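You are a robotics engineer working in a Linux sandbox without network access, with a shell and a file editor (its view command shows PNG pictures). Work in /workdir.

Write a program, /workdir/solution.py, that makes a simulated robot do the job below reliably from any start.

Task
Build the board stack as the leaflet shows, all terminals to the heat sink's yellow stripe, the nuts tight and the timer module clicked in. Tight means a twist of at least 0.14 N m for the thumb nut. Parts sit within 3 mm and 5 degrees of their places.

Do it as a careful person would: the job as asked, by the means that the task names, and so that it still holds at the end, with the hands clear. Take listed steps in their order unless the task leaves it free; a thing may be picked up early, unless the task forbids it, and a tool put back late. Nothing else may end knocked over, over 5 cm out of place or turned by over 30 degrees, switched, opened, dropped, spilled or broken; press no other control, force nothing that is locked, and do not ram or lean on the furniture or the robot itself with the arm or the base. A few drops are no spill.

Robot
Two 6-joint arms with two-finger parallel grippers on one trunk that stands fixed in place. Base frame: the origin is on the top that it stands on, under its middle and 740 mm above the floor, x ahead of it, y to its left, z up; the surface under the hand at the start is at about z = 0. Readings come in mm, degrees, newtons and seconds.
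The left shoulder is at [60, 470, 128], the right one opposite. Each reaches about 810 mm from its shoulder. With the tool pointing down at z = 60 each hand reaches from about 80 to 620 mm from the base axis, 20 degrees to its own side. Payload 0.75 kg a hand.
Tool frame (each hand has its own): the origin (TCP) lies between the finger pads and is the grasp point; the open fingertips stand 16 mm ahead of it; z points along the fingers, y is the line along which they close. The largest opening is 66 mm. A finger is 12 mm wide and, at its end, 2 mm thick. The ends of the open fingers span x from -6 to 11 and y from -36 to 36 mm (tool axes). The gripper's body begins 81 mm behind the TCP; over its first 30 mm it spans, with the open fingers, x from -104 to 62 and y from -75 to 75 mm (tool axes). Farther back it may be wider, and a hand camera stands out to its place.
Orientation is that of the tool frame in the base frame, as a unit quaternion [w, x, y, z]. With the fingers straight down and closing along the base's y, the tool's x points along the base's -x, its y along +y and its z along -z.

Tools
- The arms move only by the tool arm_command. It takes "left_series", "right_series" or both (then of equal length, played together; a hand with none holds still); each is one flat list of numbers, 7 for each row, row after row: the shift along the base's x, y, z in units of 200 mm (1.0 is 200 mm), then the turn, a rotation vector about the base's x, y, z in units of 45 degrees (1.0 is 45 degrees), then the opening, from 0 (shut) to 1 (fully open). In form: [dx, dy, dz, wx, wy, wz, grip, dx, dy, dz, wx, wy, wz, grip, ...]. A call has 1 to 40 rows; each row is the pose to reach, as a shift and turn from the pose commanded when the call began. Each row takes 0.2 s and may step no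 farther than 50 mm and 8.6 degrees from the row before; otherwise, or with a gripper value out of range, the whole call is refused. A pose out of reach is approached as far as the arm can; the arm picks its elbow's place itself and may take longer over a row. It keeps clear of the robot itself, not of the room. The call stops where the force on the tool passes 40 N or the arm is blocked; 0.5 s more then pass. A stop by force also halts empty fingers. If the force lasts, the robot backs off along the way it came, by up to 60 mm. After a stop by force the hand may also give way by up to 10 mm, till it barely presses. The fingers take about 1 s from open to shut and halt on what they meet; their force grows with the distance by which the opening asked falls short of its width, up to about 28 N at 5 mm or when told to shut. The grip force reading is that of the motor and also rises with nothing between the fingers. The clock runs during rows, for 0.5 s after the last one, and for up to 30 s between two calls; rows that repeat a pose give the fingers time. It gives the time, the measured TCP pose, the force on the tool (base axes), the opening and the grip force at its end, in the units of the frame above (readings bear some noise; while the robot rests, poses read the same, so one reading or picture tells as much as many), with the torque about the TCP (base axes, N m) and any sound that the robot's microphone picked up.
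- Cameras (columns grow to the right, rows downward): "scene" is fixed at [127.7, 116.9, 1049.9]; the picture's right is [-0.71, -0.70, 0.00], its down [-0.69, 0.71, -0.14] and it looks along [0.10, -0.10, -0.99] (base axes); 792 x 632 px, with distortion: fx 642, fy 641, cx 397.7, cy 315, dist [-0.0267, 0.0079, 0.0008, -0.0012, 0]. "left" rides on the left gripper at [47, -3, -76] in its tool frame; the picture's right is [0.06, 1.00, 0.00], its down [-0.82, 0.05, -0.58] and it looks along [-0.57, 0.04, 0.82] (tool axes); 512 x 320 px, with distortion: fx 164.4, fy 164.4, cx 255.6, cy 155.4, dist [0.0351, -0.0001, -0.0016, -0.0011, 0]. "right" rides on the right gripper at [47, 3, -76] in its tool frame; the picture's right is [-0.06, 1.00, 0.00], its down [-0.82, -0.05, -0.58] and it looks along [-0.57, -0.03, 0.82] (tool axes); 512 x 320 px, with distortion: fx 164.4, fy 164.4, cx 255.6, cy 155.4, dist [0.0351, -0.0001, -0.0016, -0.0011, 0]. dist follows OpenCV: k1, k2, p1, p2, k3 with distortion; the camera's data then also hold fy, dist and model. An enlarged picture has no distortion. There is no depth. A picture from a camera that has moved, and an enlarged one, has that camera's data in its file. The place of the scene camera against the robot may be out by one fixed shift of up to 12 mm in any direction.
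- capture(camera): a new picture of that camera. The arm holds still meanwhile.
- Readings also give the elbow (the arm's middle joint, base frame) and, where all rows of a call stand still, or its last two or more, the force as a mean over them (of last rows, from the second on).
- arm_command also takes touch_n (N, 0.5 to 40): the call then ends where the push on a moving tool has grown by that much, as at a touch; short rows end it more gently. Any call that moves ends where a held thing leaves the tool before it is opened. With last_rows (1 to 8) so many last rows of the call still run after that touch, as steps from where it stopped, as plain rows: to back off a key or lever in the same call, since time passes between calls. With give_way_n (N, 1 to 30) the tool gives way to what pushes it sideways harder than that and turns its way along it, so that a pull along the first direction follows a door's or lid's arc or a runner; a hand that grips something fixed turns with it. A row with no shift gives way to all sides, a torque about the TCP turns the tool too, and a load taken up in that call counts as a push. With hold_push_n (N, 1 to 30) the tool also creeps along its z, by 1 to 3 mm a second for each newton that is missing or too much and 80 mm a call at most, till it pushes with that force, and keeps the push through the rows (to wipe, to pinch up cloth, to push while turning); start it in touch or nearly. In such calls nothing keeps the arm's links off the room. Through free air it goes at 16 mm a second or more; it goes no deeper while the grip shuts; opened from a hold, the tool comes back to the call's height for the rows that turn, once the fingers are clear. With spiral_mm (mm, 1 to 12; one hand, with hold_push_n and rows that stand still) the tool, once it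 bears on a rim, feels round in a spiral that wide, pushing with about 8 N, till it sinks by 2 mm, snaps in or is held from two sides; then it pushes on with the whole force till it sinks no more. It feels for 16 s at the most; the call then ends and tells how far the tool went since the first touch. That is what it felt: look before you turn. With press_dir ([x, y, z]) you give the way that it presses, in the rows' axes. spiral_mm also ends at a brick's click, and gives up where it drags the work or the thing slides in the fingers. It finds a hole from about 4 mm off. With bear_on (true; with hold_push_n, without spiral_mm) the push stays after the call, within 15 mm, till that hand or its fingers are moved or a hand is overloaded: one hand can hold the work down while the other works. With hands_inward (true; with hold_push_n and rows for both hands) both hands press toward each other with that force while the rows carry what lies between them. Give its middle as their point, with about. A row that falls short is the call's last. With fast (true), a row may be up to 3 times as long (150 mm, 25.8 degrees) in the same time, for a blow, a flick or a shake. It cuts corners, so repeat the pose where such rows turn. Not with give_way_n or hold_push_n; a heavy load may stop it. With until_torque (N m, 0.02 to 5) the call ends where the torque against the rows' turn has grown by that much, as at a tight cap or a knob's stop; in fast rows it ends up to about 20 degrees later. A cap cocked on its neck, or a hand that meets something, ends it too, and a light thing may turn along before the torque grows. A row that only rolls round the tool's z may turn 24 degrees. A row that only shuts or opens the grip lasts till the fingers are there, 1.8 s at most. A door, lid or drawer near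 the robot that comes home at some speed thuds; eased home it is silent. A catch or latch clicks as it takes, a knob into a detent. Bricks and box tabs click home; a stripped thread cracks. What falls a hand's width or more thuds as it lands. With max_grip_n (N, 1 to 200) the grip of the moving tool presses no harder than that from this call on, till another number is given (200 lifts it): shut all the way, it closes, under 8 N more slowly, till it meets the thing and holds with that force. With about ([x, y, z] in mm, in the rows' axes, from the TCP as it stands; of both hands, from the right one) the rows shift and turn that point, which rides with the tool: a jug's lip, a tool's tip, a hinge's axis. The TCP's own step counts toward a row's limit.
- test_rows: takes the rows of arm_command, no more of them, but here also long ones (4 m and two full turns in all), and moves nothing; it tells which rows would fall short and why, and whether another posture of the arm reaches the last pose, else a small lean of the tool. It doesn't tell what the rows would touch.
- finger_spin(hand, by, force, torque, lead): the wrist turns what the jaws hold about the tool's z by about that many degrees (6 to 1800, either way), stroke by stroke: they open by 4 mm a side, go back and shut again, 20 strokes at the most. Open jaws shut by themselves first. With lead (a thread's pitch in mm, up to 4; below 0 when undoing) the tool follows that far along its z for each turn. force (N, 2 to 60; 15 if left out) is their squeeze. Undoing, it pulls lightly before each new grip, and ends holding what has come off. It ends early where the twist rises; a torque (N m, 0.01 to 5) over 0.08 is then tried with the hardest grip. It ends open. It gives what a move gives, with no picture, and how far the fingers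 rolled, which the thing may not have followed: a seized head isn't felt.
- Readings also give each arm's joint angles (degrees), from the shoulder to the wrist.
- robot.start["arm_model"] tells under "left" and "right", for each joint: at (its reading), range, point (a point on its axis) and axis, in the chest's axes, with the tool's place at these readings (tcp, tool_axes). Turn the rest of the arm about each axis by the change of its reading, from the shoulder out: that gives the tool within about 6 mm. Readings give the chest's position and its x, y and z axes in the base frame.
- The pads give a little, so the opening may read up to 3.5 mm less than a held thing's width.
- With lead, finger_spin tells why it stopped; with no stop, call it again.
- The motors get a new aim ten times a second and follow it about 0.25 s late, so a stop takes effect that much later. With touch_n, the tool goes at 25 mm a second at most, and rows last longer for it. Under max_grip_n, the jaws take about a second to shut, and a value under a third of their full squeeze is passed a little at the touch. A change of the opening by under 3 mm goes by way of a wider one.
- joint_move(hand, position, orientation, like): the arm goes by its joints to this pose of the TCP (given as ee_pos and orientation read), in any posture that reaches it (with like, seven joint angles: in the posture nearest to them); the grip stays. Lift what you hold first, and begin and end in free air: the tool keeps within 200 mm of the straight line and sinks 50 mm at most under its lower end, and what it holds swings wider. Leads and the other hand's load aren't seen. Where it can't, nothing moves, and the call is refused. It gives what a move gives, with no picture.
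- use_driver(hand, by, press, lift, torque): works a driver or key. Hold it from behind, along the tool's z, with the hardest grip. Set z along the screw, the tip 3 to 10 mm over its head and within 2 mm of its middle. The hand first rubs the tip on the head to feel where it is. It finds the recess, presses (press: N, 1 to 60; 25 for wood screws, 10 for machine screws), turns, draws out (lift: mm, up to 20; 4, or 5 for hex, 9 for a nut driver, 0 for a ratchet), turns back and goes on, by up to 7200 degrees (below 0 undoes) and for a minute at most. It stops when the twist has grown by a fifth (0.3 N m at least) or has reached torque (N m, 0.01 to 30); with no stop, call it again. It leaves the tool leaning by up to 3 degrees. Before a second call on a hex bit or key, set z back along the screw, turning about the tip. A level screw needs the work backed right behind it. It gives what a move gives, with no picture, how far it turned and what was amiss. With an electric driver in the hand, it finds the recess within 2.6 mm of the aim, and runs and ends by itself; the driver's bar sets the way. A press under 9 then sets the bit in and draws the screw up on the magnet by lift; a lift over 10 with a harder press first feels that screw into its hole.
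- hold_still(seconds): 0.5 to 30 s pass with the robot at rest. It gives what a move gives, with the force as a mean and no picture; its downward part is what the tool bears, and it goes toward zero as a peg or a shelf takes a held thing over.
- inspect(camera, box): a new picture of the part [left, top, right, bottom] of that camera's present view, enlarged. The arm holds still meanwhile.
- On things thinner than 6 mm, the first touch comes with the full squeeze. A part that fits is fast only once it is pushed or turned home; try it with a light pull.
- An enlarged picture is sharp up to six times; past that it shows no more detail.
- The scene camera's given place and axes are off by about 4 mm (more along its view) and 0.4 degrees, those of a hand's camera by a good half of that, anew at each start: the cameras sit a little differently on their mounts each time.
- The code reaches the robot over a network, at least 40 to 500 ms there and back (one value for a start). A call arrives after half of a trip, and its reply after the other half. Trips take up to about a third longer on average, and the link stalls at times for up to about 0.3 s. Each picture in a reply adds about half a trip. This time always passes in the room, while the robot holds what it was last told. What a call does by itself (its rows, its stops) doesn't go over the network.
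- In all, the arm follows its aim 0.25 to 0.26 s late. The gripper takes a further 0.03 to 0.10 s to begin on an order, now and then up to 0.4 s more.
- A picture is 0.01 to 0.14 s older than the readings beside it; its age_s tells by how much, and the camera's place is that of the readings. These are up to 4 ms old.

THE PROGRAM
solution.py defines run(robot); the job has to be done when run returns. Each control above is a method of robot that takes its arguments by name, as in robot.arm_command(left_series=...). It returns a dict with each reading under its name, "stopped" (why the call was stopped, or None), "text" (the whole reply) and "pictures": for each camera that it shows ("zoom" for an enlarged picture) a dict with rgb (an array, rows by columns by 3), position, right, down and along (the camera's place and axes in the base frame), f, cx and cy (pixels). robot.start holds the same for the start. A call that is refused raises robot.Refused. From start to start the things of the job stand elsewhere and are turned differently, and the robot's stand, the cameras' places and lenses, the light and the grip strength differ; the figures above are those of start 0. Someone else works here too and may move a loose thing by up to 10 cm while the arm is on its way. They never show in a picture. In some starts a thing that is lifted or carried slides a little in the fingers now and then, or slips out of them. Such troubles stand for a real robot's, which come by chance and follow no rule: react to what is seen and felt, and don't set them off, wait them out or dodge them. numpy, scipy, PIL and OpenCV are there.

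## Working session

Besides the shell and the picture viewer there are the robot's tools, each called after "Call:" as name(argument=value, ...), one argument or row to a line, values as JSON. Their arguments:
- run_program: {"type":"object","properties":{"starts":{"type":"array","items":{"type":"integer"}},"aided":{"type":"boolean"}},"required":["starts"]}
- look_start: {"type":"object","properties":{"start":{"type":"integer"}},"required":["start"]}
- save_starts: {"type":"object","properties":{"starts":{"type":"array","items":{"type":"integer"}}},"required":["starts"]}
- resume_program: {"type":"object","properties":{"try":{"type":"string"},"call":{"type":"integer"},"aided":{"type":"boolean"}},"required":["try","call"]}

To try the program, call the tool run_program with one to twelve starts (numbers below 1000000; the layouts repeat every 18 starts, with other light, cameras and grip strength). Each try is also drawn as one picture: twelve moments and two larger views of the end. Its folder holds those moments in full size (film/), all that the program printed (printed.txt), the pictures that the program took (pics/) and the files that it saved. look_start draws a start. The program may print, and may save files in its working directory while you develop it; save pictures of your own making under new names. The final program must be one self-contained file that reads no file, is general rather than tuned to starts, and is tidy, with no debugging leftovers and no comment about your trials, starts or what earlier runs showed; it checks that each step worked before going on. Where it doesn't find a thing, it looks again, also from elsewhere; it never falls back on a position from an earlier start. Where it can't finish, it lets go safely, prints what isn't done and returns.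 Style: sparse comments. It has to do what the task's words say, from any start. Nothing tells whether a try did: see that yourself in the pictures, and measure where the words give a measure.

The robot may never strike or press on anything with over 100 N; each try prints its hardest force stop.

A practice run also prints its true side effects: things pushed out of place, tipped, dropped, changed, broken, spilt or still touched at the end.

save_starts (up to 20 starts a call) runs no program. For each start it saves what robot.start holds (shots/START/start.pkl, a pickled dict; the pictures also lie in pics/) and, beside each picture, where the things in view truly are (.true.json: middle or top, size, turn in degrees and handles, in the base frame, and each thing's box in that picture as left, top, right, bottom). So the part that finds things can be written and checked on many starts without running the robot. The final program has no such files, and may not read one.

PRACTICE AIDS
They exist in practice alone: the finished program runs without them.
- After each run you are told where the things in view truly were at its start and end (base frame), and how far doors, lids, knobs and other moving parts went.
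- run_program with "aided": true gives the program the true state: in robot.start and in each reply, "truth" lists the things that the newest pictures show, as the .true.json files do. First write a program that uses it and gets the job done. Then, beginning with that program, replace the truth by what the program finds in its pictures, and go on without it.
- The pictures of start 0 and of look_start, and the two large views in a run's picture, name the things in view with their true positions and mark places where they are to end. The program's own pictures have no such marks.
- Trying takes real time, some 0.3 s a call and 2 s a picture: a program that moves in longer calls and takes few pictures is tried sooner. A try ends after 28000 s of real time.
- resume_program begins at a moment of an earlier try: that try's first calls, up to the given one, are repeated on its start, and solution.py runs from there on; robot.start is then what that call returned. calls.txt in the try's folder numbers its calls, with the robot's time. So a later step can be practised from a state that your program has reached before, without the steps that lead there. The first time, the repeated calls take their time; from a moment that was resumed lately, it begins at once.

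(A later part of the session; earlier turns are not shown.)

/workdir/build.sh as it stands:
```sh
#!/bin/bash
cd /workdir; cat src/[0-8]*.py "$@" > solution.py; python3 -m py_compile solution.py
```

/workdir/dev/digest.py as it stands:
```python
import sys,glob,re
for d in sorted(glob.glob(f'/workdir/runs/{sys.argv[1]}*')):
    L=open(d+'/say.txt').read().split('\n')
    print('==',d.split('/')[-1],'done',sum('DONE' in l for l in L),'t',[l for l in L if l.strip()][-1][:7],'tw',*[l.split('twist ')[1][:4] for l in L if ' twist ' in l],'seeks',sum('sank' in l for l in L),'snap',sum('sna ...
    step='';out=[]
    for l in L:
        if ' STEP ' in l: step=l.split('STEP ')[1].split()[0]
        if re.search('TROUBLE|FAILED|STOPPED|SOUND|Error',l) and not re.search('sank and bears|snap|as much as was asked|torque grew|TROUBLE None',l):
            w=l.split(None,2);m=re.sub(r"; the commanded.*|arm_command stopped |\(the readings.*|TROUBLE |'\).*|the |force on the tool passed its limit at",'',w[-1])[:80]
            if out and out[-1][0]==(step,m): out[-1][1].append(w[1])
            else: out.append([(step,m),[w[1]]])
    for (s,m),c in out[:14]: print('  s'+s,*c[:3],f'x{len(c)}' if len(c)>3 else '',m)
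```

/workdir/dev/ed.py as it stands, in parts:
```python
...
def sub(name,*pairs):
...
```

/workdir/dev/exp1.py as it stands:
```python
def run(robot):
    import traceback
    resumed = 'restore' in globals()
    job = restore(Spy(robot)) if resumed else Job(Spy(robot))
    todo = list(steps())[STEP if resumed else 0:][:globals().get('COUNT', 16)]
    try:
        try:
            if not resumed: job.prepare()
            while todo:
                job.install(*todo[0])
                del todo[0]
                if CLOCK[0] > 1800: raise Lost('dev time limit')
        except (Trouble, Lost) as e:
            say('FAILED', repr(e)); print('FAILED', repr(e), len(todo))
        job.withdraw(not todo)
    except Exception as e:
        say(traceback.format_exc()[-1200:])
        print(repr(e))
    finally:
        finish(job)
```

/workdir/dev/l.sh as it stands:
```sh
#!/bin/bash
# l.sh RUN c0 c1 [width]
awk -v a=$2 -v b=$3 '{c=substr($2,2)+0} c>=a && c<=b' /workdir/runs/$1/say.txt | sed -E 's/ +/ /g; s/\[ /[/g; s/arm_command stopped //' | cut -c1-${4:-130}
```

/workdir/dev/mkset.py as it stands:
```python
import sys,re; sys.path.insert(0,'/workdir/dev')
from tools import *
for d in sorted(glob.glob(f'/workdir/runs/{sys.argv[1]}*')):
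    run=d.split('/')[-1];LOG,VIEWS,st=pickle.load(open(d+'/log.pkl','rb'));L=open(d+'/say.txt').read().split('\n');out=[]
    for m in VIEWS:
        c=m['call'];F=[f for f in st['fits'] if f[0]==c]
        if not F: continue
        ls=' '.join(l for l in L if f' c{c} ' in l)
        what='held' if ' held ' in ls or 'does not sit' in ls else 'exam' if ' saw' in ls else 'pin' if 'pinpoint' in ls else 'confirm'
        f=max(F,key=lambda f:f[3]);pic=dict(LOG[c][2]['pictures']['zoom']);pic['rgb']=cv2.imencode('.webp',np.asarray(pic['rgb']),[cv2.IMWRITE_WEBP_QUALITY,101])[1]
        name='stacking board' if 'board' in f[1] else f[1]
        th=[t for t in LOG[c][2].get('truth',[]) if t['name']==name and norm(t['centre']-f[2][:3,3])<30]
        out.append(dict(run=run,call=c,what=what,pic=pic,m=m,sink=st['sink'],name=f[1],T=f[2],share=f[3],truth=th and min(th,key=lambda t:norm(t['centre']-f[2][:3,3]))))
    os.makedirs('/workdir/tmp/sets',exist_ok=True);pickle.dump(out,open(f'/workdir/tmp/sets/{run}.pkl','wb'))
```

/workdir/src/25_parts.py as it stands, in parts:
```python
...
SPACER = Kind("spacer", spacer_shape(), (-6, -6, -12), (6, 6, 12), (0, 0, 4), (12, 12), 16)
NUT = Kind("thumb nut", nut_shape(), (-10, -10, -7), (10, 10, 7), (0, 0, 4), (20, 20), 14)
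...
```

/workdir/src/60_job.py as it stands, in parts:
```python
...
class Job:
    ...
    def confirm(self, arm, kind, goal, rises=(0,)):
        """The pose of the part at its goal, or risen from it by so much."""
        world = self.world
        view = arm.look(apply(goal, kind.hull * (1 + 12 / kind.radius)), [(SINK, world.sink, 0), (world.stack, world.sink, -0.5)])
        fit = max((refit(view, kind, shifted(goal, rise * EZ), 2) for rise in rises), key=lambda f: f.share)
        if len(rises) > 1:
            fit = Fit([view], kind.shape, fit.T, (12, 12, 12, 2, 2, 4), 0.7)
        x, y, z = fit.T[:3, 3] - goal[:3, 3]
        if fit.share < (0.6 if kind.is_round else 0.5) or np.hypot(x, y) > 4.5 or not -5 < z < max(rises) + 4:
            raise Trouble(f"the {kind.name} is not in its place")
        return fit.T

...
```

```bash
cd /workdir; cat dev/ed.py; python3 - <<'E'
import sys; sys.path.insert(0,'dev')
from ed import sub
sub('60',"""        if fit.share < (0.6 if kind.is_round else 0.5) or np.hypot(x, y) > 4.5 or not -5 < z < max(rises) + 4:
""","""        seen = fit.share > {NUT: 0.78, SPACER: 0.66}.get(kind, 0.5) and fit.count > 24
        if not (seen and np.hypot(x, y) < 4.5 and -5 < z < max(rises) + 4):
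""")
E
./build.sh dev/hooks.py dev/exp1.py; cp -r src tmp/src_026; df -h /workdir | tail -1; du -sh runs
```

```text
import glob
def sub(name,*pairs):
    p=glob.glob(f'/workdir/src/{name}*')[0] if '/' not in name else '/workdir/'+name;s=open(p).read()
    for a,b in zip(pairs[::2],pairs[1::2]):
        if isinstance(a,tuple):
            i=s.index(a[0]);j=s.index(a[1],i) if a[1] else len(s);s=s[:i]+b+s[j:]
        else:
            assert a in s,(name,a);s=s.replace(a,b)
    open(p,'w').write(s)
/dev/vda        252G  3.0G   79G   4% /
1.5G	runs
```

Call:
run_program(
  starts=[21,22,25,31,33,35,17,23,27,28,30,34],
  aided=true,
)

```text
start 21: the program ran to its end; ended at 1083 s after 541 calls; force stops 0; side effects: none; picture: runs/026_start21/film.png
truly, at the start (base frame, mm): stacking board middle [242.0, 296.0, 21.0], turned -161.0 degrees; stacking board middle [21.0, 256.0, 18.0], turned 169.0 degrees; stacking board middle [35.0, 126.0, 9.0], turned -9.0 degrees; spacer middle [106.0, 45.0, 12.0], turned -77.0 degrees; spacer middle [272.0, -306.0, 18.0], turned -128.0 degrees; spacer middle [-75.0, -162.0, 12.0], turned -9.0 degrees; spacer middle [330.0, -408.0, 12.0], turned 95.0 degrees; spacer middle [472.0, -217.0, 12.0], turned -177.0 degrees; spacer middle [319.0, -47.0, 12.0], turned -15.0 degrees; spacer middle [419.0, -284.0, 12.0], turned 180.0 degrees; spacer middle [371.0, -324.0, 12.0], turned -176.0 degrees; thumb nut middle [17.0, -201.0, 7.0], turned -57.0 degrees; thumb nut middle [345.0, -164.0, 7.0], turned -106.0 degrees; thumb nut middle [234.0, -153.0, 7.0], turned 92.0 degrees; thumb nut middle [131.0, -128.0, 7.0], turned -123.0 degrees; timer module middle [313.0, 16.0, 14.0], turned 121.0 degrees
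truly, at the end (base frame, mm): stacking board middle [207.0, -11.0, 41.0], turned -90.0 degrees; stacking board middle [207.0, -10.0, 67.0], turned -90.0 degrees; stacking board middle [207.0, -10.0, 94.0], turned -90.0 degrees; spacer middle [185.0, -73.0, 46.0], turned -82.0 degrees; spacer middle [185.0, 52.0, 73.0], turned -55.0 degrees; spacer middle [229.0, -73.0, 73.0], turned -146.0 degrees; spacer middle [185.0, -73.0, 73.0], turned 13.0 degrees; spacer middle [186.0, 53.0, 46.0], turned -133.0 degrees; spacer middle [229.0, -73.0, 46.0], turned -133.0 degrees; thumb nut middle [185.0, 52.0, 94.0], turned -56.0 degrees; thumb nut middle [229.0, -74.0, 94.0], turned 145.0 degrees; thumb nut middle [185.0, -74.0, 94.0], turned -92.0 degrees; thumb nut middle [229.0, 52.0, 94.0], turned -154.0 degrees; timer module middle [219.0, -10.0, 102.0], turned -91.0 degrees; notebook middle [468.0, 470.0, 7.0], turned -96.0 degrees; peg plate middle [203.0, -287.0, 7.0], turned -100.0 degrees

start 22: the program ran to its end; ended at 1001 s after 504 calls; force stops 1, the hardest at 42 N; side effects: none; picture: runs/026_start22/film.png
truly, at the start (base frame, mm): stacking board middle [276.0, 308.0, 17.0], turned -104.0 degrees; stacking board middle [4.0, 173.0, 20.0], turned 59.0 degrees; stacking board middle [130.0, 248.0, 23.0], turned -86.0 degrees; spacer middle [54.0, -125.0, 12.0], turned 175.0 degrees; spacer middle [195.0, -370.0, 12.0], turned -148.0 degrees; spacer middle [135.0, -195.0, 12.0], turned 28.0 degrees; spacer middle [291.0, -52.0, 12.0], turned 27.0 degrees; spacer middle [205.0, -422.0, 12.0], turned -4.0 degrees; spacer middle [74.0, -70.0, 12.0], turned 6.0 degrees; spacer middle [94.0, 5.0, 12.0], turned 41.0 degrees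; spacer middle [134.0, 67.0, 12.0], turned 42.0 degrees; thumb nut middle [199.0, 163.0, 7.0], turned -164.0 degrees; thumb nut middle [93.0, -123.0, 7.0], turned 53.0 degrees; thumb nut middle [228.0, -249.0, 13.0], turned -133.0 degrees; thumb nut middle [432.0, -245.0, 7.0], turned 105.0 degrees; timer module middle [67.0, -334.0, 14.0], turned -111.0 degrees
truly, at the end (base frame, mm): stacking board middle [208.0, -10.0, 41.0], turned -90.0 degrees; stacking board middle [208.0, -9.0, 67.0], turned -90.0 degrees; stacking board middle [208.0, -10.0, 94.0], turned -91.0 degrees; spacer middle [185.0, -73.0, 46.0], turned -121.0 degrees; spacer middle [230.0, -73.0, 46.0], turned 11.0 degrees; spacer middle [187.0, 53.0, 73.0], turned 25.0 degrees; spacer middle [230.0, -73.0, 73.0], turned 72.0 degrees; spacer middle [187.0, 53.0, 46.0], turned 21.0 degrees; spacer middle [186.0, -73.0, 73.0], turned 30.0 degrees; thumb nut middle [231.0, 53.0, 94.0], turned -48.0 degrees; thumb nut middle [186.0, -73.0, 94.0], turned 142.0 degrees; thumb nut middle [230.0, -73.0, 94.0], turned -14.0 degrees; thumb nut middle [187.0, 53.0, 94.0], turned 174.0 degrees; timer module middle [220.0, -11.0, 102.0], turned -91.0 degrees; notebook middle [468.0, 470.0, 7.0], turned -96.0 degrees; peg plate middle [240.0, -225.0, 7.0], turned -89.0 degrees

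start 25: the program ran to its end; ended at 1139 s after 494 calls; force stops 0; side effects: none; picture: runs/026_start25/film.png
truly, at the start (base frame, mm): stacking board middle [286.0, 247.0, 23.0], turned 131.0 degrees; stacking board middle [124.0, 197.0, 17.0], turned 97.0 degrees; stacking board middle [368.0, 88.0, 9.0], turned -90.0 degrees; spacer middle [367.0, -216.0, 12.0], turned -14.0 degrees; spacer middle [223.0, -198.0, 18.0], turned -151.0 degrees; spacer middle [192.0, -237.0, 18.0], turned -99.0 degrees; spacer middle [124.0, -24.0, 12.0], turned 148.0 degrees; spacer middle [362.0, -75.0, 12.0], turned -66.0 degrees; spacer middle [15.0, -273.0, 12.0], turned -108.0 degrees; spacer middle [446.0, -258.0, 12.0], turned -46.0 degrees; spacer middle [87.0, -98.0, 12.0], turned 66.0 degrees; thumb nut middle [359.0, -131.0, 7.0], turned -52.0 degrees; thumb nut middle [250.0, -118.0, 13.0], turned -147.0 degrees; thumb nut middle [165.0, -75.0, 7.0], turned 154.0 degrees; thumb nut middle [56.0, -49.0, 7.0], turned -98.0 degrees; timer module middle [367.0, -261.0, 14.0], turned 135.0 degrees
truly, at the end (base frame, mm): stacking board middle [257.0, 40.0, 41.0], turned -90.0 degrees; stacking board middle [257.0, 39.0, 67.0], turned -90.0 degrees; stacking board middle [257.0, 39.0, 94.0], turned -90.0 degrees; spacer middle [235.0, -24.0, 46.0], turned 14.0 degrees; spacer middle [279.0, 102.0, 73.0], turned -2.0 degrees; spacer middle [235.0, 102.0, 73.0], turned -39.0 degrees; spacer middle [235.0, -23.0, 73.0], turned -51.0 degrees; spacer middle [279.0, -23.0, 73.0], turned -153.0 degrees; spacer middle [279.0, -24.0, 46.0], turned -11.0 degrees; spacer middle [235.0, 103.0, 46.0], turned 80.0 degrees; thumb nut middle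 [279.0, -24.0, 94.0], turned 70.0 degrees; thumb nut middle [235.0, -23.0, 94.0], turned -15.0 degrees; thumb nut middle [235.0, 103.0, 94.0], turned 118.0 degrees; thumb nut middle [279.0, 102.0, 94.0], turned 18.0 degrees; timer module middle [269.0, 39.0, 102.0], turned -90.0 degrees; board rest middle [261.0, 280.0, 7.0], turned -99.0 degrees

start 31: the program ran to its end; ended at 1459 s after 684 calls; force stops 0; side effects: none; picture: runs/026_start31/film.png
truly, at the start (base frame, mm): stacking board middle [266.0, 337.0, 23.0], turned -4.0 degrees; stacking board middle [48.0, 310.0, 23.0], turned -70.0 degrees; stacking board middle [150.0, 285.0, 23.0], turned -83.0 degrees; spacer middle [227.0, -128.0, 6.0], turned 6.0 degrees; spacer middle [224.0, -300.0, 18.0], turned 75.0 degrees; spacer middle [382.0, -158.0, 12.0], turned 29.0 degrees; spacer middle [282.0, -204.0, 18.0], turned 88.0 degrees; spacer middle [285.0, 148.0, 12.0], turned 168.0 degrees; spacer middle [164.0, -114.0, 12.0], turned 71.0 degrees; spacer middle [371.0, -369.0, 12.0], turned -81.0 degrees; spacer middle [394.0, 19.0, 12.0], turned -134.0 degrees; thumb nut middle [139.0, -78.0, 7.0], turned -84.0 degrees; thumb nut middle [59.0, -138.0, 7.0], turned -94.0 degrees; thumb nut middle [353.0, -7.0, 7.0], turned -93.0 degrees; timer module middle [444.0, -367.0, 14.0], turned 11.0 degrees; notebook middle [518.0, 470.0, 7.0], turned -96.0 degrees
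truly, at the end (base frame, mm): stacking board middle [259.0, -9.0, 41.0], turned -90.0 degrees; stacking board middle [259.0, -9.0, 67.0], turned -90.0 degrees; stacking board middle [259.0, -9.0, 94.0], turned -90.0 degrees; spacer middle [281.0, -72.0, 46.0], turned 173.0 degrees; spacer middle [237.0, 54.0, 46.0], turned 57.0 degrees; spacer middle [237.0, -72.0, 46.0], turned 106.0 degrees; spacer middle [281.0, -72.0, 73.0], turned 77.0 degrees; spacer middle [236.0, 54.0, 73.0], turned -18.0 degrees; spacer middle [237.0, -72.0, 73.0], turned -144.0 degrees; thumb nut middle [281.0, -72.0, 94.0], turned -39.0 degrees; thumb nut middle [281.0, 54.0, 94.0], turned -104.0 degrees; thumb nut middle [237.0, 54.0, 94.0], turned 10.0 degrees; thumb nut middle [237.0, -72.0, 94.0], turned -118.0 degrees; timer module middle [271.0, -8.0, 102.0], turned -90.0 degrees; peg plate middle [261.0, -260.0, 7.0], turned -90.0 degrees; board rest middle [150.0, 285.0, 7.0], turned -83.0 degrees

start 33: the program ran to its end; ended at 1116 s after 550 calls; force stops 0; side effects: none; picture: runs/026_start33/film.png
truly, at the start (base frame, mm): stacking board middle [370.0, 250.0, 23.0], turned 62.0 degrees; stacking board middle [93.0, 301.0, 17.0], turned 10.0 degrees; stacking board middle [254.0, 234.0, 19.0], turned -118.0 degrees; spacer middle [422.0, 55.0, 12.0], turned 111.0 degrees; spacer middle [337.0, -90.0, 12.0], turned -135.0 degrees; spacer middle [425.0, -309.0, 12.0], turned 23.0 degrees; spacer middle [218.0, 42.0, 12.0], turned -169.0 degrees; spacer middle [436.0, -139.0, 12.0], turned -149.0 degrees; spacer middle [395.0, 120.0, 12.0], turned 21.0 degrees; spacer middle [428.0, -341.0, 12.0], turned -26.0 degrees; spacer middle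 [228.0, -56.0, 12.0], turned 149.0 degrees; thumb nut middle [476.0, -302.0, 7.0], turned 151.0 degrees; thumb nut middle [215.0, 93.0, 7.0], turned 161.0 degrees; thumb nut middle [438.0, -184.0, 7.0], turned 169.0 degrees; thumb nut middle [530.0, -183.0, 7.0], turned 41.0 degrees; timer module middle [402.0, -37.0, 14.0], turned 76.0 degrees
truly, at the end (base frame, mm): stacking board middle [308.0, 41.0, 41.0], turned -90.0 degrees; stacking board middle [308.0, 40.0, 67.0], turned -90.0 degrees; stacking board middle [308.0, 40.0, 94.0], turned -90.0 degrees; spacer middle [329.0, 104.0, 73.0], turned 111.0 degrees; spacer middle [329.0, -23.0, 46.0], turned -137.0 degrees; spacer middle [329.0, -22.0, 73.0], turned 52.0 degrees; spacer middle [329.0, 103.0, 46.0], turned -156.0 degrees; spacer middle [285.0, 104.0, 73.0], turned -96.0 degrees; spacer middle [286.0, 103.0, 46.0], turned 7.0 degrees; spacer middle [286.0, -22.0, 73.0], turned 20.0 degrees; spacer middle [285.0, -22.0, 46.0], turned 148.0 degrees; thumb nut middle [286.0, 104.0, 94.0], turned -17.0 degrees; thumb nut middle [285.0, -22.0, 94.0], turned -96.0 degrees; thumb nut middle [330.0, 103.0, 94.0], turned -9.0 degrees; thumb nut middle [329.0, -23.0, 94.0], turned 128.0 degrees; timer module middle [319.0, 41.0, 102.0], turned -89.0 degrees

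start 35: the program ran to its end; ended at 371 s after 214 calls; force stops 0; side effects: none; picture: runs/026_start35/film.png
truly, at the start (base frame, mm): stacking board middle [466.0, 304.0, 12.0], turned -157.0 degrees; stacking board middle [192.0, 342.0, 20.0], turned 99.0 degrees; stacking board middle [441.0, 118.0, 9.0], turned -4.0 degrees; spacer middle [257.0, -71.0, 12.0], turned 56.0 degrees; spacer middle [269.0, 75.0, 12.0], turned -7.0 degrees; spacer middle [438.0, -133.0, 12.0], turned -8.0 degrees; spacer middle [161.0, -331.0, 12.0], turned -128.0 degrees; spacer middle [273.0, -126.0, 12.0], turned -23.0 degrees; spacer middle [562.0, -327.0, 12.0], turned 40.0 degrees; spacer middle [210.0, -151.0, 12.0], turned 82.0 degrees; spacer middle [276.0, -312.0, 6.0], turned 90.0 degrees; thumb nut middle [65.0, -154.0, 7.0], turned 17.0 degrees; thumb nut middle [235.0, -21.0, 7.0], turned 34.0 degrees; thumb nut middle [342.0, -339.0, 13.0], turned -149.0 degrees; thumb nut middle [493.0, -88.0, 7.0], turned -123.0 degrees; timer module middle [146.0, -182.0, 14.0], turned 116.0 degrees
truly, at the end (base frame, mm): stacking board middle [344.0, 16.0, 33.0], turned 179.0 degrees; stacking board middle [192.0, 342.0, 20.0], turned 99.0 degrees; stacking board middle [441.0, 118.0, 9.0], turned -4.0 degrees; spacer middle [257.0, -71.0, 12.0], turned 56.0 degrees; spacer middle [269.0, 75.0, 12.0], turned -7.0 degrees; spacer middle [438.0, -133.0, 12.0], turned -8.0 degrees; spacer middle [161.0, -331.0, 12.0], turned -128.0 degrees; spacer middle [273.0, -126.0, 12.0], turned -23.0 degrees; spacer middle [562.0, -327.0, 12.0], turned 40.0 degrees; spacer middle [210.0, -151.0, 12.0], turned 82.0 degrees; spacer middle [276.0,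 -312.0, 6.0], turned 90.0 degrees; thumb nut middle [65.0, -154.0, 7.0], turned 17.0 degrees; thumb nut middle [235.0, -21.0, 7.0], turned 34.0 degrees; thumb nut middle [342.0, -339.0, 13.0], turned -149.0 degrees; thumb nut middle [493.0, -88.0, 7.0], turned -123.0 degrees; timer module middle [146.0, -182.0, 14.0], turned 116.0 degrees
FAILED Lost('no tan board was found') 16

start 17: the program ran to its end; ended at 1186 s after 529 calls; force stops 0; side effects: none; picture: runs/026_start17/film.png
truly, at the start (base frame, mm): stacking board middle [466.0, 304.0, 12.0], turned -157.0 degrees; stacking board middle [192.0, 342.0, 20.0], turned 99.0 degrees; stacking board middle [441.0, 118.0, 9.0], turned -4.0 degrees; spacer middle [257.0, -71.0, 12.0], turned 56.0 degrees; spacer middle [269.0, 75.0, 12.0], turned -7.0 degrees; spacer middle [438.0, -133.0, 12.0], turned -8.0 degrees; spacer middle [161.0, -331.0, 12.0], turned -128.0 degrees; spacer middle [273.0, -126.0, 12.0], turned -23.0 degrees; spacer middle [562.0, -327.0, 12.0], turned 40.0 degrees; spacer middle [210.0, -151.0, 12.0], turned 82.0 degrees; spacer middle [276.0, -312.0, 6.0], turned 90.0 degrees; thumb nut middle [65.0, -154.0, 7.0], turned 17.0 degrees; thumb nut middle [235.0, -21.0, 7.0], turned 34.0 degrees; thumb nut middle [342.0, -339.0, 13.0], turned -149.0 degrees; thumb nut middle [493.0, -88.0, 7.0], turned -123.0 degrees; timer module middle [146.0, -182.0, 14.0], turned 116.0 degrees
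truly, at the end (base frame, mm): stacking board middle [359.0, -9.0, 41.0], turned -90.0 degrees; stacking board middle [359.0, -10.0, 67.0], turned -90.0 degrees; stacking board middle [359.0, -9.0, 94.0], turned -90.0 degrees; spacer middle [336.0, 54.0, 46.0], turned 70.0 degrees; spacer middle [381.0, 53.0, 46.0], turned -170.0 degrees; spacer middle [380.0, -73.0, 73.0], turned 4.0 degrees; spacer middle [337.0, 53.0, 73.0], turned 128.0 degrees; spacer middle [380.0, -73.0, 46.0], turned -23.0 degrees; spacer middle [336.0, -72.0, 73.0], turned 71.0 degrees; spacer middle [336.0, -72.0, 46.0], turned 81.0 degrees; spacer middle [381.0, 53.0, 73.0], turned -113.0 degrees; thumb nut middle [380.0, -73.0, 94.0], turned 106.0 degrees; thumb nut middle [380.0, 53.0, 94.0], turned -147.0 degrees; thumb nut middle [336.0, 53.0, 94.0], turned 55.0 degrees; thumb nut middle [336.0, -73.0, 94.0], turned -134.0 degrees; timer module middle [370.0, -10.0, 102.0], turned -91.0 degrees

start 23: the program ran to its end; ended at 815 s after 401 calls; force stops 0; side effects: none; picture: runs/026_start23/film.png
truly, at the start (base frame, mm): stacking board middle [382.0, 299.0, 19.0], turned 4.0 degrees; stacking board middle [82.0, 279.0, 18.0], turned 174.0 degrees; stacking board middle [252.0, 265.0, 23.0], turned -104.0 degrees; spacer middle [147.0, -358.0, 12.0], turned -112.0 degrees; spacer middle [269.0, -103.0, 6.0], turned 1.0 degrees; spacer middle [413.0, -72.0, 12.0], turned -35.0 degrees; spacer middle [113.0, -142.0, 12.0], turned -137.0 degrees; spacer middle [393.0, 11.0, 12.0], turned -5.0 degrees; spacer middle [402.0, 163.0, 12.0], turned 164.0 degrees; spacer middle [420.0, 109.0, 12.0], turned 104.0 degrees; spacer middle [272.0, -175.0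, 18.0], turned -130.0 degrees; thumb nut middle [463.0, -224.0, 7.0], turned 121.0 degrees; thumb nut middle [198.0, -164.0, 7.0], turned 109.0 degrees; thumb nut middle [180.0, -241.0, 7.0], turned -38.0 degrees; thumb nut middle [187.0, -89.0, 7.0], turned -28.0 degrees; timer module middle [341.0, -340.0, 14.0], turned 118.0 degrees
truly, at the end (base frame, mm): stacking board middle [308.0, 41.0, 41.0], turned -90.0 degrees; stacking board middle [308.0, 41.0, 68.0], turned -90.0 degrees; stacking board middle [252.0, 265.0, 23.0], turned -104.0 degrees; spacer middle [147.0, -358.0, 12.0], turned -112.0 degrees; spacer middle [287.0, -22.0, 46.0], turned 84.0 degrees; spacer middle [330.0, -23.0, 73.0], turned -15.0 degrees; spacer middle [285.0, 103.0, 73.0], turned -108.0 degrees; spacer middle [330.0, 104.0, 73.0], turned -5.0 degrees; spacer middle [329.0, 104.0, 46.0], turned 153.0 degrees; spacer middle [285.0, 103.0, 46.0], turned 90.0 degrees; spacer middle [331.0, -22.0, 46.0], turned -112.0 degrees; thumb nut middle [463.0, -224.0, 7.0], turned 121.0 degrees; thumb nut middle [198.0, -164.0, 7.0], turned 109.0 degrees; thumb nut middle [180.0, -241.0, 7.0], turned -38.0 degrees; thumb nut middle [187.0, -89.0, 7.0], turned -28.0 degrees; timer module middle [341.0, -340.0, 14.0], turned 118.0 degrees
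FAILED Trouble('the arm was stopped on its way') 7

start 27: the program ran to its end; ended at 1081 s after 549 calls; force stops 0; side effects: none; picture: runs/026_start27/film.png
truly, at the start (base frame, mm): stacking board middle [447.0, 313.0, 16.0], turned -100.0 degrees; stacking board middle [124.0, 309.0, 17.0], turned -177.0 degrees; stacking board middle [277.0, 288.0, 23.0], turned 77.0 degrees; spacer middle [385.0, 103.0, 6.0], turned -180.0 degrees; spacer middle [218.0, 17.0, 12.0], turned -160.0 degrees; spacer middle [487.0, -327.0, 12.0], turned -136.0 degrees; spacer middle [469.0, -140.0, 12.0], turned 30.0 degrees; spacer middle [175.0, -227.0, 12.0], turned 30.0 degrees; spacer middle [239.0, -34.0, 12.0], turned -100.0 degrees; spacer middle [477.0, -32.0, 12.0], turned 90.0 degrees; spacer middle [399.0, -135.0, 12.0], turned 161.0 degrees; thumb nut middle [231.0, -388.0, 7.0], turned -118.0 degrees; thumb nut middle [497.0, -95.0, 7.0], turned -135.0 degrees; thumb nut middle [430.0, 5.0, 7.0], turned -150.0 degrees; thumb nut middle [172.0, -181.0, 7.0], turned -13.0 degrees; timer module middle [169.0, 25.0, 14.0], turned 175.0 degrees
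truly, at the end (base frame, mm): stacking board middle [358.0, -11.0, 41.0], turned -90.0 degrees; stacking board middle [358.0, -10.0, 67.0], turned -90.0 degrees; stacking board middle [359.0, -10.0, 94.0], turned -90.0 degrees; spacer middle [337.0, 53.0, 46.0], turned 51.0 degrees; spacer middle [336.0, -73.0, 46.0], turned -88.0 degrees; spacer middle [336.0, -74.0, 73.0], turned 88.0 degrees; spacer middle [337.0, 53.0, 73.0], turned 178.0 degrees; thumb nut middle [337.0, 53.0, 94.0], turned 52.0 degrees; thumb nut middle [336.0, -73.0, 94.0], turned -141.0 degrees; thumb nut middle [381.0, 52.0, 94.0], turned -142.0 degrees; thumb nut middle [380.0, -74.0, 94.0], turned 82.0 degrees; timer module middle [371.0, -10.0, 102.0], turned -91.0 degrees; board rest middle [284.0, 279.0, 7.0], turned -102.0 degrees; peg plate middle [361.0, -260.0, 7.0], turned -90.0 degrees; notebook middle [574.0, 443.0, 7.0], turned -108.0 degrees; magnifying glass middle [648.0, -500.0, 9.0], turned -65.0 degrees

start 28: the program ran to its end; ended at 983 s after 530 calls; force stops 0; side effects: none; picture: runs/026_start28/film.png
truly, at the start (base frame, mm): stacking board middle [397.0, 383.0, 19.0], turned 29.0 degrees; stacking board middle [124.0, 262.0, 17.0], turned -149.0 degrees; stacking board middle [299.0, 289.0, 23.0], turned -73.0 degrees; spacer middle [263.0, -254.0, 12.0], turned -91.0 degrees; spacer middle [263.0, -53.0, 12.0], turned -69.0 degrees; spacer middle [476.0, -313.0, 12.0], turned 74.0 degrees; spacer middle [116.0, -116.0, 12.0], turned 128.0 degrees; spacer middle [379.0, 114.0, 12.0], turned -26.0 degrees; spacer middle [386.0, 170.0, 12.0], turned 59.0 degrees; spacer middle [268.0, -393.0, 12.0], turned 149.0 degrees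; spacer middle [108.0, -291.0, 12.0], turned -67.0 degrees; thumb nut middle [182.0, -129.0, 7.0], turned 86.0 degrees; thumb nut middle [453.0, -48.0, 7.0], turned -118.0 degrees; thumb nut middle [163.0, -290.0, 7.0], turned -125.0 degrees; thumb nut middle [484.0, -429.0, 7.0], turned -37.0 degrees; timer module middle [157.0, -12.0, 14.0], turned 128.0 degrees
truly, at the end (base frame, mm): stacking board middle [357.0, -9.0, 41.0], turned -90.0 degrees; stacking board middle [357.0, -9.0, 68.0], turned -90.0 degrees; stacking board middle [357.0, -9.0, 94.0], turned -90.0 degrees; spacer middle [335.0, 53.0, 73.0], turned -33.0 degrees; spacer middle [335.0, -72.0, 46.0], turned -70.0 degrees; spacer middle [379.0, -72.0, 46.0], turned 104.0 degrees; spacer middle [335.0, 54.0, 46.0], turned -25.0 degrees; spacer middle [379.0, 53.0, 46.0], turned 44.0 degrees; spacer middle [335.0, -72.0, 73.0], turned -80.0 degrees; thumb nut middle [336.0, 53.0, 94.0], turned -159.0 degrees; thumb nut middle [407.0, -390.0, 7.0], turned -116.0 degrees; thumb nut middle [534.0, -456.0, 7.0], turned -33.0 degrees; thumb nut middle [380.0, 53.0, 94.0], turned 175.0 degrees; timer module middle [157.0, -12.0, 14.0], turned 128.0 degrees; board rest middle [299.0, 289.0, 7.0], turned -73.0 degrees; peg plate middle [360.0, -260.0, 7.0], turned -90.0 degrees
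FAILED Trouble('the thumb nut sits askew in the fingers') 3

start 30: the program ran to its end; ended at 1069 s after 545 calls; force stops 0; side effects: none; picture: runs/026_start30/film.png
truly, at the start (base frame, mm): stacking board middle [299.0, 345.0, 19.0], turned -106.0 degrees; stacking board middle [6.0, 241.0, 16.0], turned 151.0 degrees; stacking board middle [207.0, 274.0, 23.0], turned -93.0 degrees; spacer middle [382.0, -45.0, 12.0], turned -132.0 degrees; spacer middle [352.0, 137.0, 12.0], turned -53.0 degrees; spacer middle [126.0, 30.0, 12.0], turned -12.0 degrees; spacer middle [146.0, -240.0, 12.0], turned 52.0 degrees; spacer middle [387.0, 30.0, 12.0], turned -103.0 degrees; spacer middle [278.0, -201.0, 18.0], turned -143.0 degrees; spacer middle [324.0, -237.0, 18.0], turned 3.0 degrees; spacer middle [376.0, -182.0, 12.0], turned -132.0 degrees; thumb nut middle [151.0, -171.0, 7.0], turned 40.0 degrees; thumb nut middle [12.0, -148.0, 7.0], turned 146.0 degrees; thumb nut middle [72.0, -299.0, 7.0], turned 177.0 degrees; thumb nut middle [286.0, -439.0, 7.0], turned 57.0 degrees; timer module middle [375.0, -225.0, 14.0], turned -103.0 degrees
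truly, at the end (base frame, mm): stacking board middle [257.0, -11.0, 41.0], turned -90.0 degrees; stacking board middle [257.0, -10.0, 67.0], turned -90.0 degrees; stacking board middle [257.0, -11.0, 94.0], turned -90.0 degrees; spacer middle [236.0, -74.0, 73.0], turned -106.0 degrees; spacer middle [279.0, 53.0, 46.0], turned -67.0 degrees; spacer middle [235.0, 52.0, 46.0], turned 3.0 degrees; spacer middle [235.0, -74.0, 46.0], turned 53.0 degrees; spacer middle [235.0, 52.0, 73.0], turned -117.0 degrees; spacer middle [279.0, -73.0, 46.0], turned -134.0 degrees; spacer middle [279.0, 52.0, 73.0], turned 51.0 degrees; spacer middle [279.0, -73.0, 73.0], turned -113.0 degrees; thumb nut middle [279.0, 52.0, 94.0], turned 175.0 degrees; thumb nut middle [235.0, 52.0, 94.0], turned -153.0 degrees; thumb nut middle [279.0, -74.0, 94.0], turned -100.0 degrees; thumb nut middle [235.0, -74.0, 94.0], turned 22.0 degrees; timer module middle [269.0, -11.0, 102.0], turned -91.0 degrees

start 34: the program ran to its end; ended at 1125 s after 542 calls; force stops 0; side effects: none; picture: runs/026_start34/film.png
truly, at the start (base frame, mm): stacking board middle [430.0, 363.0, 9.0], turned -53.0 degrees; stacking board middle [266.0, 388.0, 17.0], turned -28.0 degrees; stacking board middle [84.0, 235.0, 9.0], turned 73.0 degrees; spacer middle [107.0, -33.0, 12.0], turned -49.0 degrees; spacer middle [373.0, 56.0, 12.0], turned -12.0 degrees; spacer middle [374.0, -190.0, 12.0], turned -69.0 degrees; spacer middle [35.0, -102.0, 12.0], turned -24.0 degrees; spacer middle [254.0, 186.0, 12.0], turned -121.0 degrees; spacer middle [160.0, 48.0, 12.0], turned -105.0 degrees; spacer middle [332.0, -336.0, 12.0], turned -3.0 degrees; spacer middle [63.0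, -195.0, 12.0], turned -24.0 degrees; thumb nut middle [223.0, -72.0, 7.0], turned -11.0 degrees; thumb nut middle [311.0, -302.0, 13.0], turned 108.0 degrees; thumb nut middle [285.0, -146.0, 13.0], turned -34.0 degrees; thumb nut middle [149.0, 1.0, 7.0], turned -4.0 degrees; timer module middle [144.0, -114.0, 14.0], turned -62.0 degrees
truly, at the end (base frame, mm): stacking board middle [259.0, 40.0, 41.0], turned -90.0 degrees; stacking board middle [259.0, 41.0, 67.0], turned -90.0 degrees; stacking board middle [259.0, 40.0, 94.0], turned -90.0 degrees; spacer middle [281.0, 103.0, 73.0], turned -11.0 degrees; spacer middle [281.0, -23.0, 46.0], turned -54.0 degrees; spacer middle [281.0, 103.0, 46.0], turned -117.0 degrees; spacer middle [237.0, -23.0, 73.0], turned -94.0 degrees; spacer middle [237.0, -23.0, 46.0], turned 46.0 degrees; thumb nut middle [237.0, 104.0, 94.0], turned 171.0 degrees; thumb nut middle [281.0, -22.0, 94.0], turned 51.0 degrees; thumb nut middle [237.0, -22.0, 94.0], turned 89.0 degrees; thumb nut middle [281.0, 104.0, 94.0], turned -16.0 degrees; timer module middle [271.0, 40.0, 102.0], turned -90.0 degrees; board rest middle [268.0, 300.0, 7.0], turned -90.0 degrees; peg plate middle [260.0, -210.0, 7.0], turned -90.0 degrees; notebook middle [518.0, 520.0, 7.0], turned -96.0 degrees
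```

```bash
cd /workdir; python3 dev/digest.py 026; (python3 dev/mkset.py 026 >/dev/null 2>&1 &)
```

```text
== 026_start17 done 16 t 1185.5  tw 0.18 0.19 0.18 0.18 seeks 3 snap 1
== 026_start21 done 16 t 1082.7  tw 0.21 0.21 0.21 0.23 seeks 2 snap 1
  s c4  STOPPED in row 5 (left hand): arm was blocked
  s c4  Trouble('arm was stopped on its way
  s11 c274 c305  Trouble('thumb nut sits askew in fingers
== 026_start22 done 16 t 1000.6  tw 0.25 0.27 0.28 0.30 seeks 2 snap 1
  s1 c51  STOPPED in row 5 (left hand):  42 N 
  s1 c51  Trouble('arm was stopped on its way
  s4 c120  Mistake('spacer was not where it was expected
  s7 c199  STOPPED short ["row 3 (row 3: arm would meet robot's body; short by 4.0 mm and 0
  s7 c199  Trouble('arm was stopped on its way
== 026_start23 done 9 t  814.9  tw seeks 5 snap 0
  s3 c94  STOPPED short ["row 4 (row 4: arm would meet robot's body; short by 6.0 mm and 0
  s3 c95  STOPPED short ["row 1 (row 1: arm would meet robot's body; short by 6.0 mm and 2
  s3 c95  Trouble('arm was stopped on its way
  s9 c232  STOPPED short ["row 2 (row 2: arm would meet robot's body; short by 17.0 mm and 
  s9 c232  Trouble('arm was stopped on its way
  s9 c238  STOPPED short ["row 2 (row 2: arm would meet robot's body; short by 4.0 mm and 1
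  s9 c238  Trouble('arm was stopped on its way
  s9 c303  STOPPED short ['row 7 (row 7: joint 6 at its end (1 is at shoulder); short by 10
  s9 c319  STOPPED short ["row 1 (row 1: arm would meet robot's body; short by 4.0 mm and 1
  s9 c319  Trouble('arm was stopped on its way
  s9 c327  STOPPED in row 6 (right hand): arm was blocked (arm near robot's body)
  s9 c327  Trouble('arm was stopped on its way
  s9 c333  STOPPED short ["row 8 (row 8: arm would meet robot's body; short by 7.0 mm and 1
  s9 c333  Trouble('arm was stopped on its way
== 026_start25 done 16 t 1138.9  tw 0.23 0.26 0.27 0.28 seeks 3 snap 1
== 026_start27 done 16 t 1081.3  tw 0.20 0.26 0.24 0.24 seeks 3 snap 1
  s3 c93  Mistake('spacer was not where it was expected
== 026_start28 done 13 t  982.5  tw 0.25 0.21 seeks 0 snap 0
  s13 c396 c421 c446 x5 Trouble('thumb nut sits askew in fingers
  s13 c521  FAILED Trouble('thumb nut sits askew in fingers
== 026_start30 done 16 t 1069.4  tw 0.19 0.19 0.18 0.18 seeks 2 snap 1
  s1 c52  Mistake('spacer was not where it was expected
  s7 c177  Mistake('spacer was not where it was expected
== 026_start31 done 16 t 1458.6  tw 0.22 0.19 0.23 0.20 seeks 4 snap 1
  s1 c52  Mistake('spacer was not where it was expected
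  s2 c76  Mistake('spacer was not where it was expected
  s5 c145  Trouble('green board sits askew in fingers
  s5 c176  Trouble('green board does not sit right in fingers
  s5 c200 c307  Trouble('green board sits askew in fingers
== 026_start33 done 16 t 1115.5  tw 0.24 0.24 0.18 0.33 seeks 5 snap 1
  s11 c291  Mistake('thumb nut was not where it was expected
== 026_start34 done 16 t 1124.4  tw 0.24 0.20 0.23 0.23 seeks 3 snap 1
  s2 c78 c82  Mistake('spacer was not where it was expected
== 026_start35 done 0 t  371.2  tw seeks 0 snap 0
  s0 c39  STOPPED in row 12 (left hand): held thing left tool
  s0 c39  Slip('tan board slipped out of fingers
  s0 c55 c140  Mistake('tan board was not where it was expected
  s0 c212  FAILED Lost('no tan board was found
```

```bash
cd /workdir; dev/l.sh 026_start35 26 62 230
```

```text
 41.9 c26 move right [338. -247. 260.] [-2.09 -2.15 -2.6 -0.37 0.36 0.26]
 43.2 c28 sink 0.98 324 off [-0.32 0.5 -0.07 0.22 0.05 0.02] res [0.03 0.28 0.47 -0.11 0.01 -0.01]
 45.6 c29 move right [305. -418. 210.] [-1.22 1.06 1.55 0.01 -0.01 0.17]
 45.6 c30 SCENE
 45.6 c30 saw tan[456. 296.] gre[188. 336.] blu[432. 112.] tim[141. -186.] thu[488. -93.] thu[340. -347.] thu[231. -26.] thu[61. -158.] spa[556. -333.] spa[433. -138.] spa[268. -313.] spa[268. -131.] spa[156. -336.] spa[253. -76.]
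 45.6 c30 PREPARED [353.4 -14.7 0. ] yaw -90.2 tilt 0.0 leaflet [530.4 -20.7 0. ] yaw -0.5 tilt 31.5 tan[456. 296.] gre[188. 336.] blu[432. 112.] tim[141. -186.] thu[488. -93.] thu[340. -347.] thu[231. -26.] thu[61. -158.] spa[556
 45.6 c30 STEP 0 tan board (0, 0, 34.2)
 45.6 c30 plan tan board [456. 296. 9.] left 2.51 leans 20 20 [353. -8. 54.]
 49.9 c31 move left [474. 303. 102.] [1.58 1.06 2.17 -0. -0.45 -0. ]
 49.9 c32 saw tan[460. 300.]
 49.9 c32 fit_part tan board 0.96 233 [461.1 298.8 3.8] yaw -157.3 tilt 2.1 TRUTH stacking board [466.0, 304.0, 12.0] yaw -157.0 tilt 2
 49.9 c32 examined [461.1 298.8 3.8] yaw -157.3 tilt 2.1 TRUTH stacking board [466.0, 304.0, 12.0] yaw -157.0 tilt 2
 49.9 c32 plan tan board [461. 299. 4.] left 2.27 leans 22 20 [353. -8. 54.]
 52.5 c33 move left [468. 302. 50.] [0.57 1.13 -1.43 0.01 0.12 0.05]
 55.1 c34 settle [1. 0.7 -1.3 0.2 -0.2 -0.1] elbow 62
 55.1 c35 saw tan[461. 299.]
 55.1 c35 examined [461.2 298.8 3.8] yaw -157.3 tilt 2.2 0.96/220 TRUTH stacking board [466.0, 304.0, 12.0] yaw -157.0 tilt 2
 57.5 c36 glide [-0.4 -0.7 -0.4 0.1 -0.1 -0.2] F [1.3, -0.7, 2.2] gap 66.20
 59.3 c37 grip 0.00 -> 51.20 32.90
 61.1 c38 glide [-0.7 -2.1 -4. 0.2 0.4 -0.5] F [-0.1, 0.4, -3.9] gap 51.20
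 64.3 c39 STOPPED in row 12 (left hand): the held thing left the tool; the commanded pose is now the measured one
 64.3 c39 TROUBLE Slip('the tan board slipped out of the fingers') 
 67.4 c41 glide [-1.9 3.9 -1.2 0.6 0.2 -0.3] F [-0.1, 0.0, -3.8] gap 0.00
 68.8 c42 move left [364. 30. 200.] [-0.7 4.6 -4.75 0.81 0.29 -0.18]
 68.8 c43 saw blu[436. 112.] thu[489. -94.] thu[230. -26.] spa[248. -78.] spa[406. -13.] spa[407. 34.]
 71.4 c44 move left [353. -8. 144.] [-1.72 4.44 3.27 0.21 -0.32 -0.46]
 77.7 c46 move left [353. -8. 174.] [-0.53 4.75 5.3 0.3 -0.18 -0.37]
 82.9 c48 move left [325. 36. 174.] [-0.66 5.5 -0.92 0.21 -0.01 -0.28]
 86.1 c50 move left [305. 418. 210.] [-1.6 3.67 5.74 -0.17 -0.39 -0.02]
 86.1 c51 SCENE
 86.1 c51 saw gre[192. 336.] blu[432. 112.] tan[308. 16.] tim[142. -186.] thu[488. -93.] thu[340. -347.] thu[231. -26.] thu[61. -158.] spa[555. -333.] spa[432. -138.] spa[268. -313.] spa[268. -131.] spa[156. -336.] spa[253. -76.] 
 86.1 c51 plan tan board [308. 16. 9.] right 50.98 leans 30 30 [353. -18. 56.]
 91.6 c52 move right [287. 24. 103.] [0.21 3.22 -4.98 0.29 1.35 0.19]
 91.6 c53 saw blu[428. 116.] thu[486. -92.] spa[252. -76.] spa[268. -134.] spa[431. -134.]
 91.6 c53 fit_part tan board NONE [308. 16. 9.] yaw 160.0 tilt 0.0 TRUTH stacking board [344.0, 16.0, 33.0] yaw 179.0 tilt 0
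 94.9 c54 move right [282. 17. 159.] [-0.74 2.94 -8.06 0.05 1.04 -0.04]
 94.9 c55 saw blu[432. 112.] thu[487. -92.] spa[252. -76.] spa[268. -133.] spa[435. -139.]
 94.9 c55 TROUBLE Mistake('the tan board was not where it was expected') 0.28/60 0.29/66 0.25/47
 98.5 c56 move right [380. -116. 257.] [2.26 0.84 -3.39 0.48 0.54 0.33]
 98.5 c57 saw blu[436. 108.] thu[230. -25.] spa[262. 73.] spa[405. 40.] spa[249. -74.] spa[404. -7.] spa[264. -129.]
 101.8 c58 move right [273. -141. 281.] [0.87 1.24 -1.59 -0.04 1.29 -0.23]
 101.8 c59 saw spa[268. -130.] spa[433. -138.]
 104.5 c60 move right [227. -91. 268.] [1.92 -1.63 -2.65 -0.21 0.86 0.47]
 104.5 c61 saw thu[230. -25.] spa[205. -155.] spa[252. -75.] spa[264. 73.] spa[264. -131.]
 107.8 c62 move right [305. -418. 210.] [3.07 3.25 -2.19 -0.21 1.24 0.06]
```

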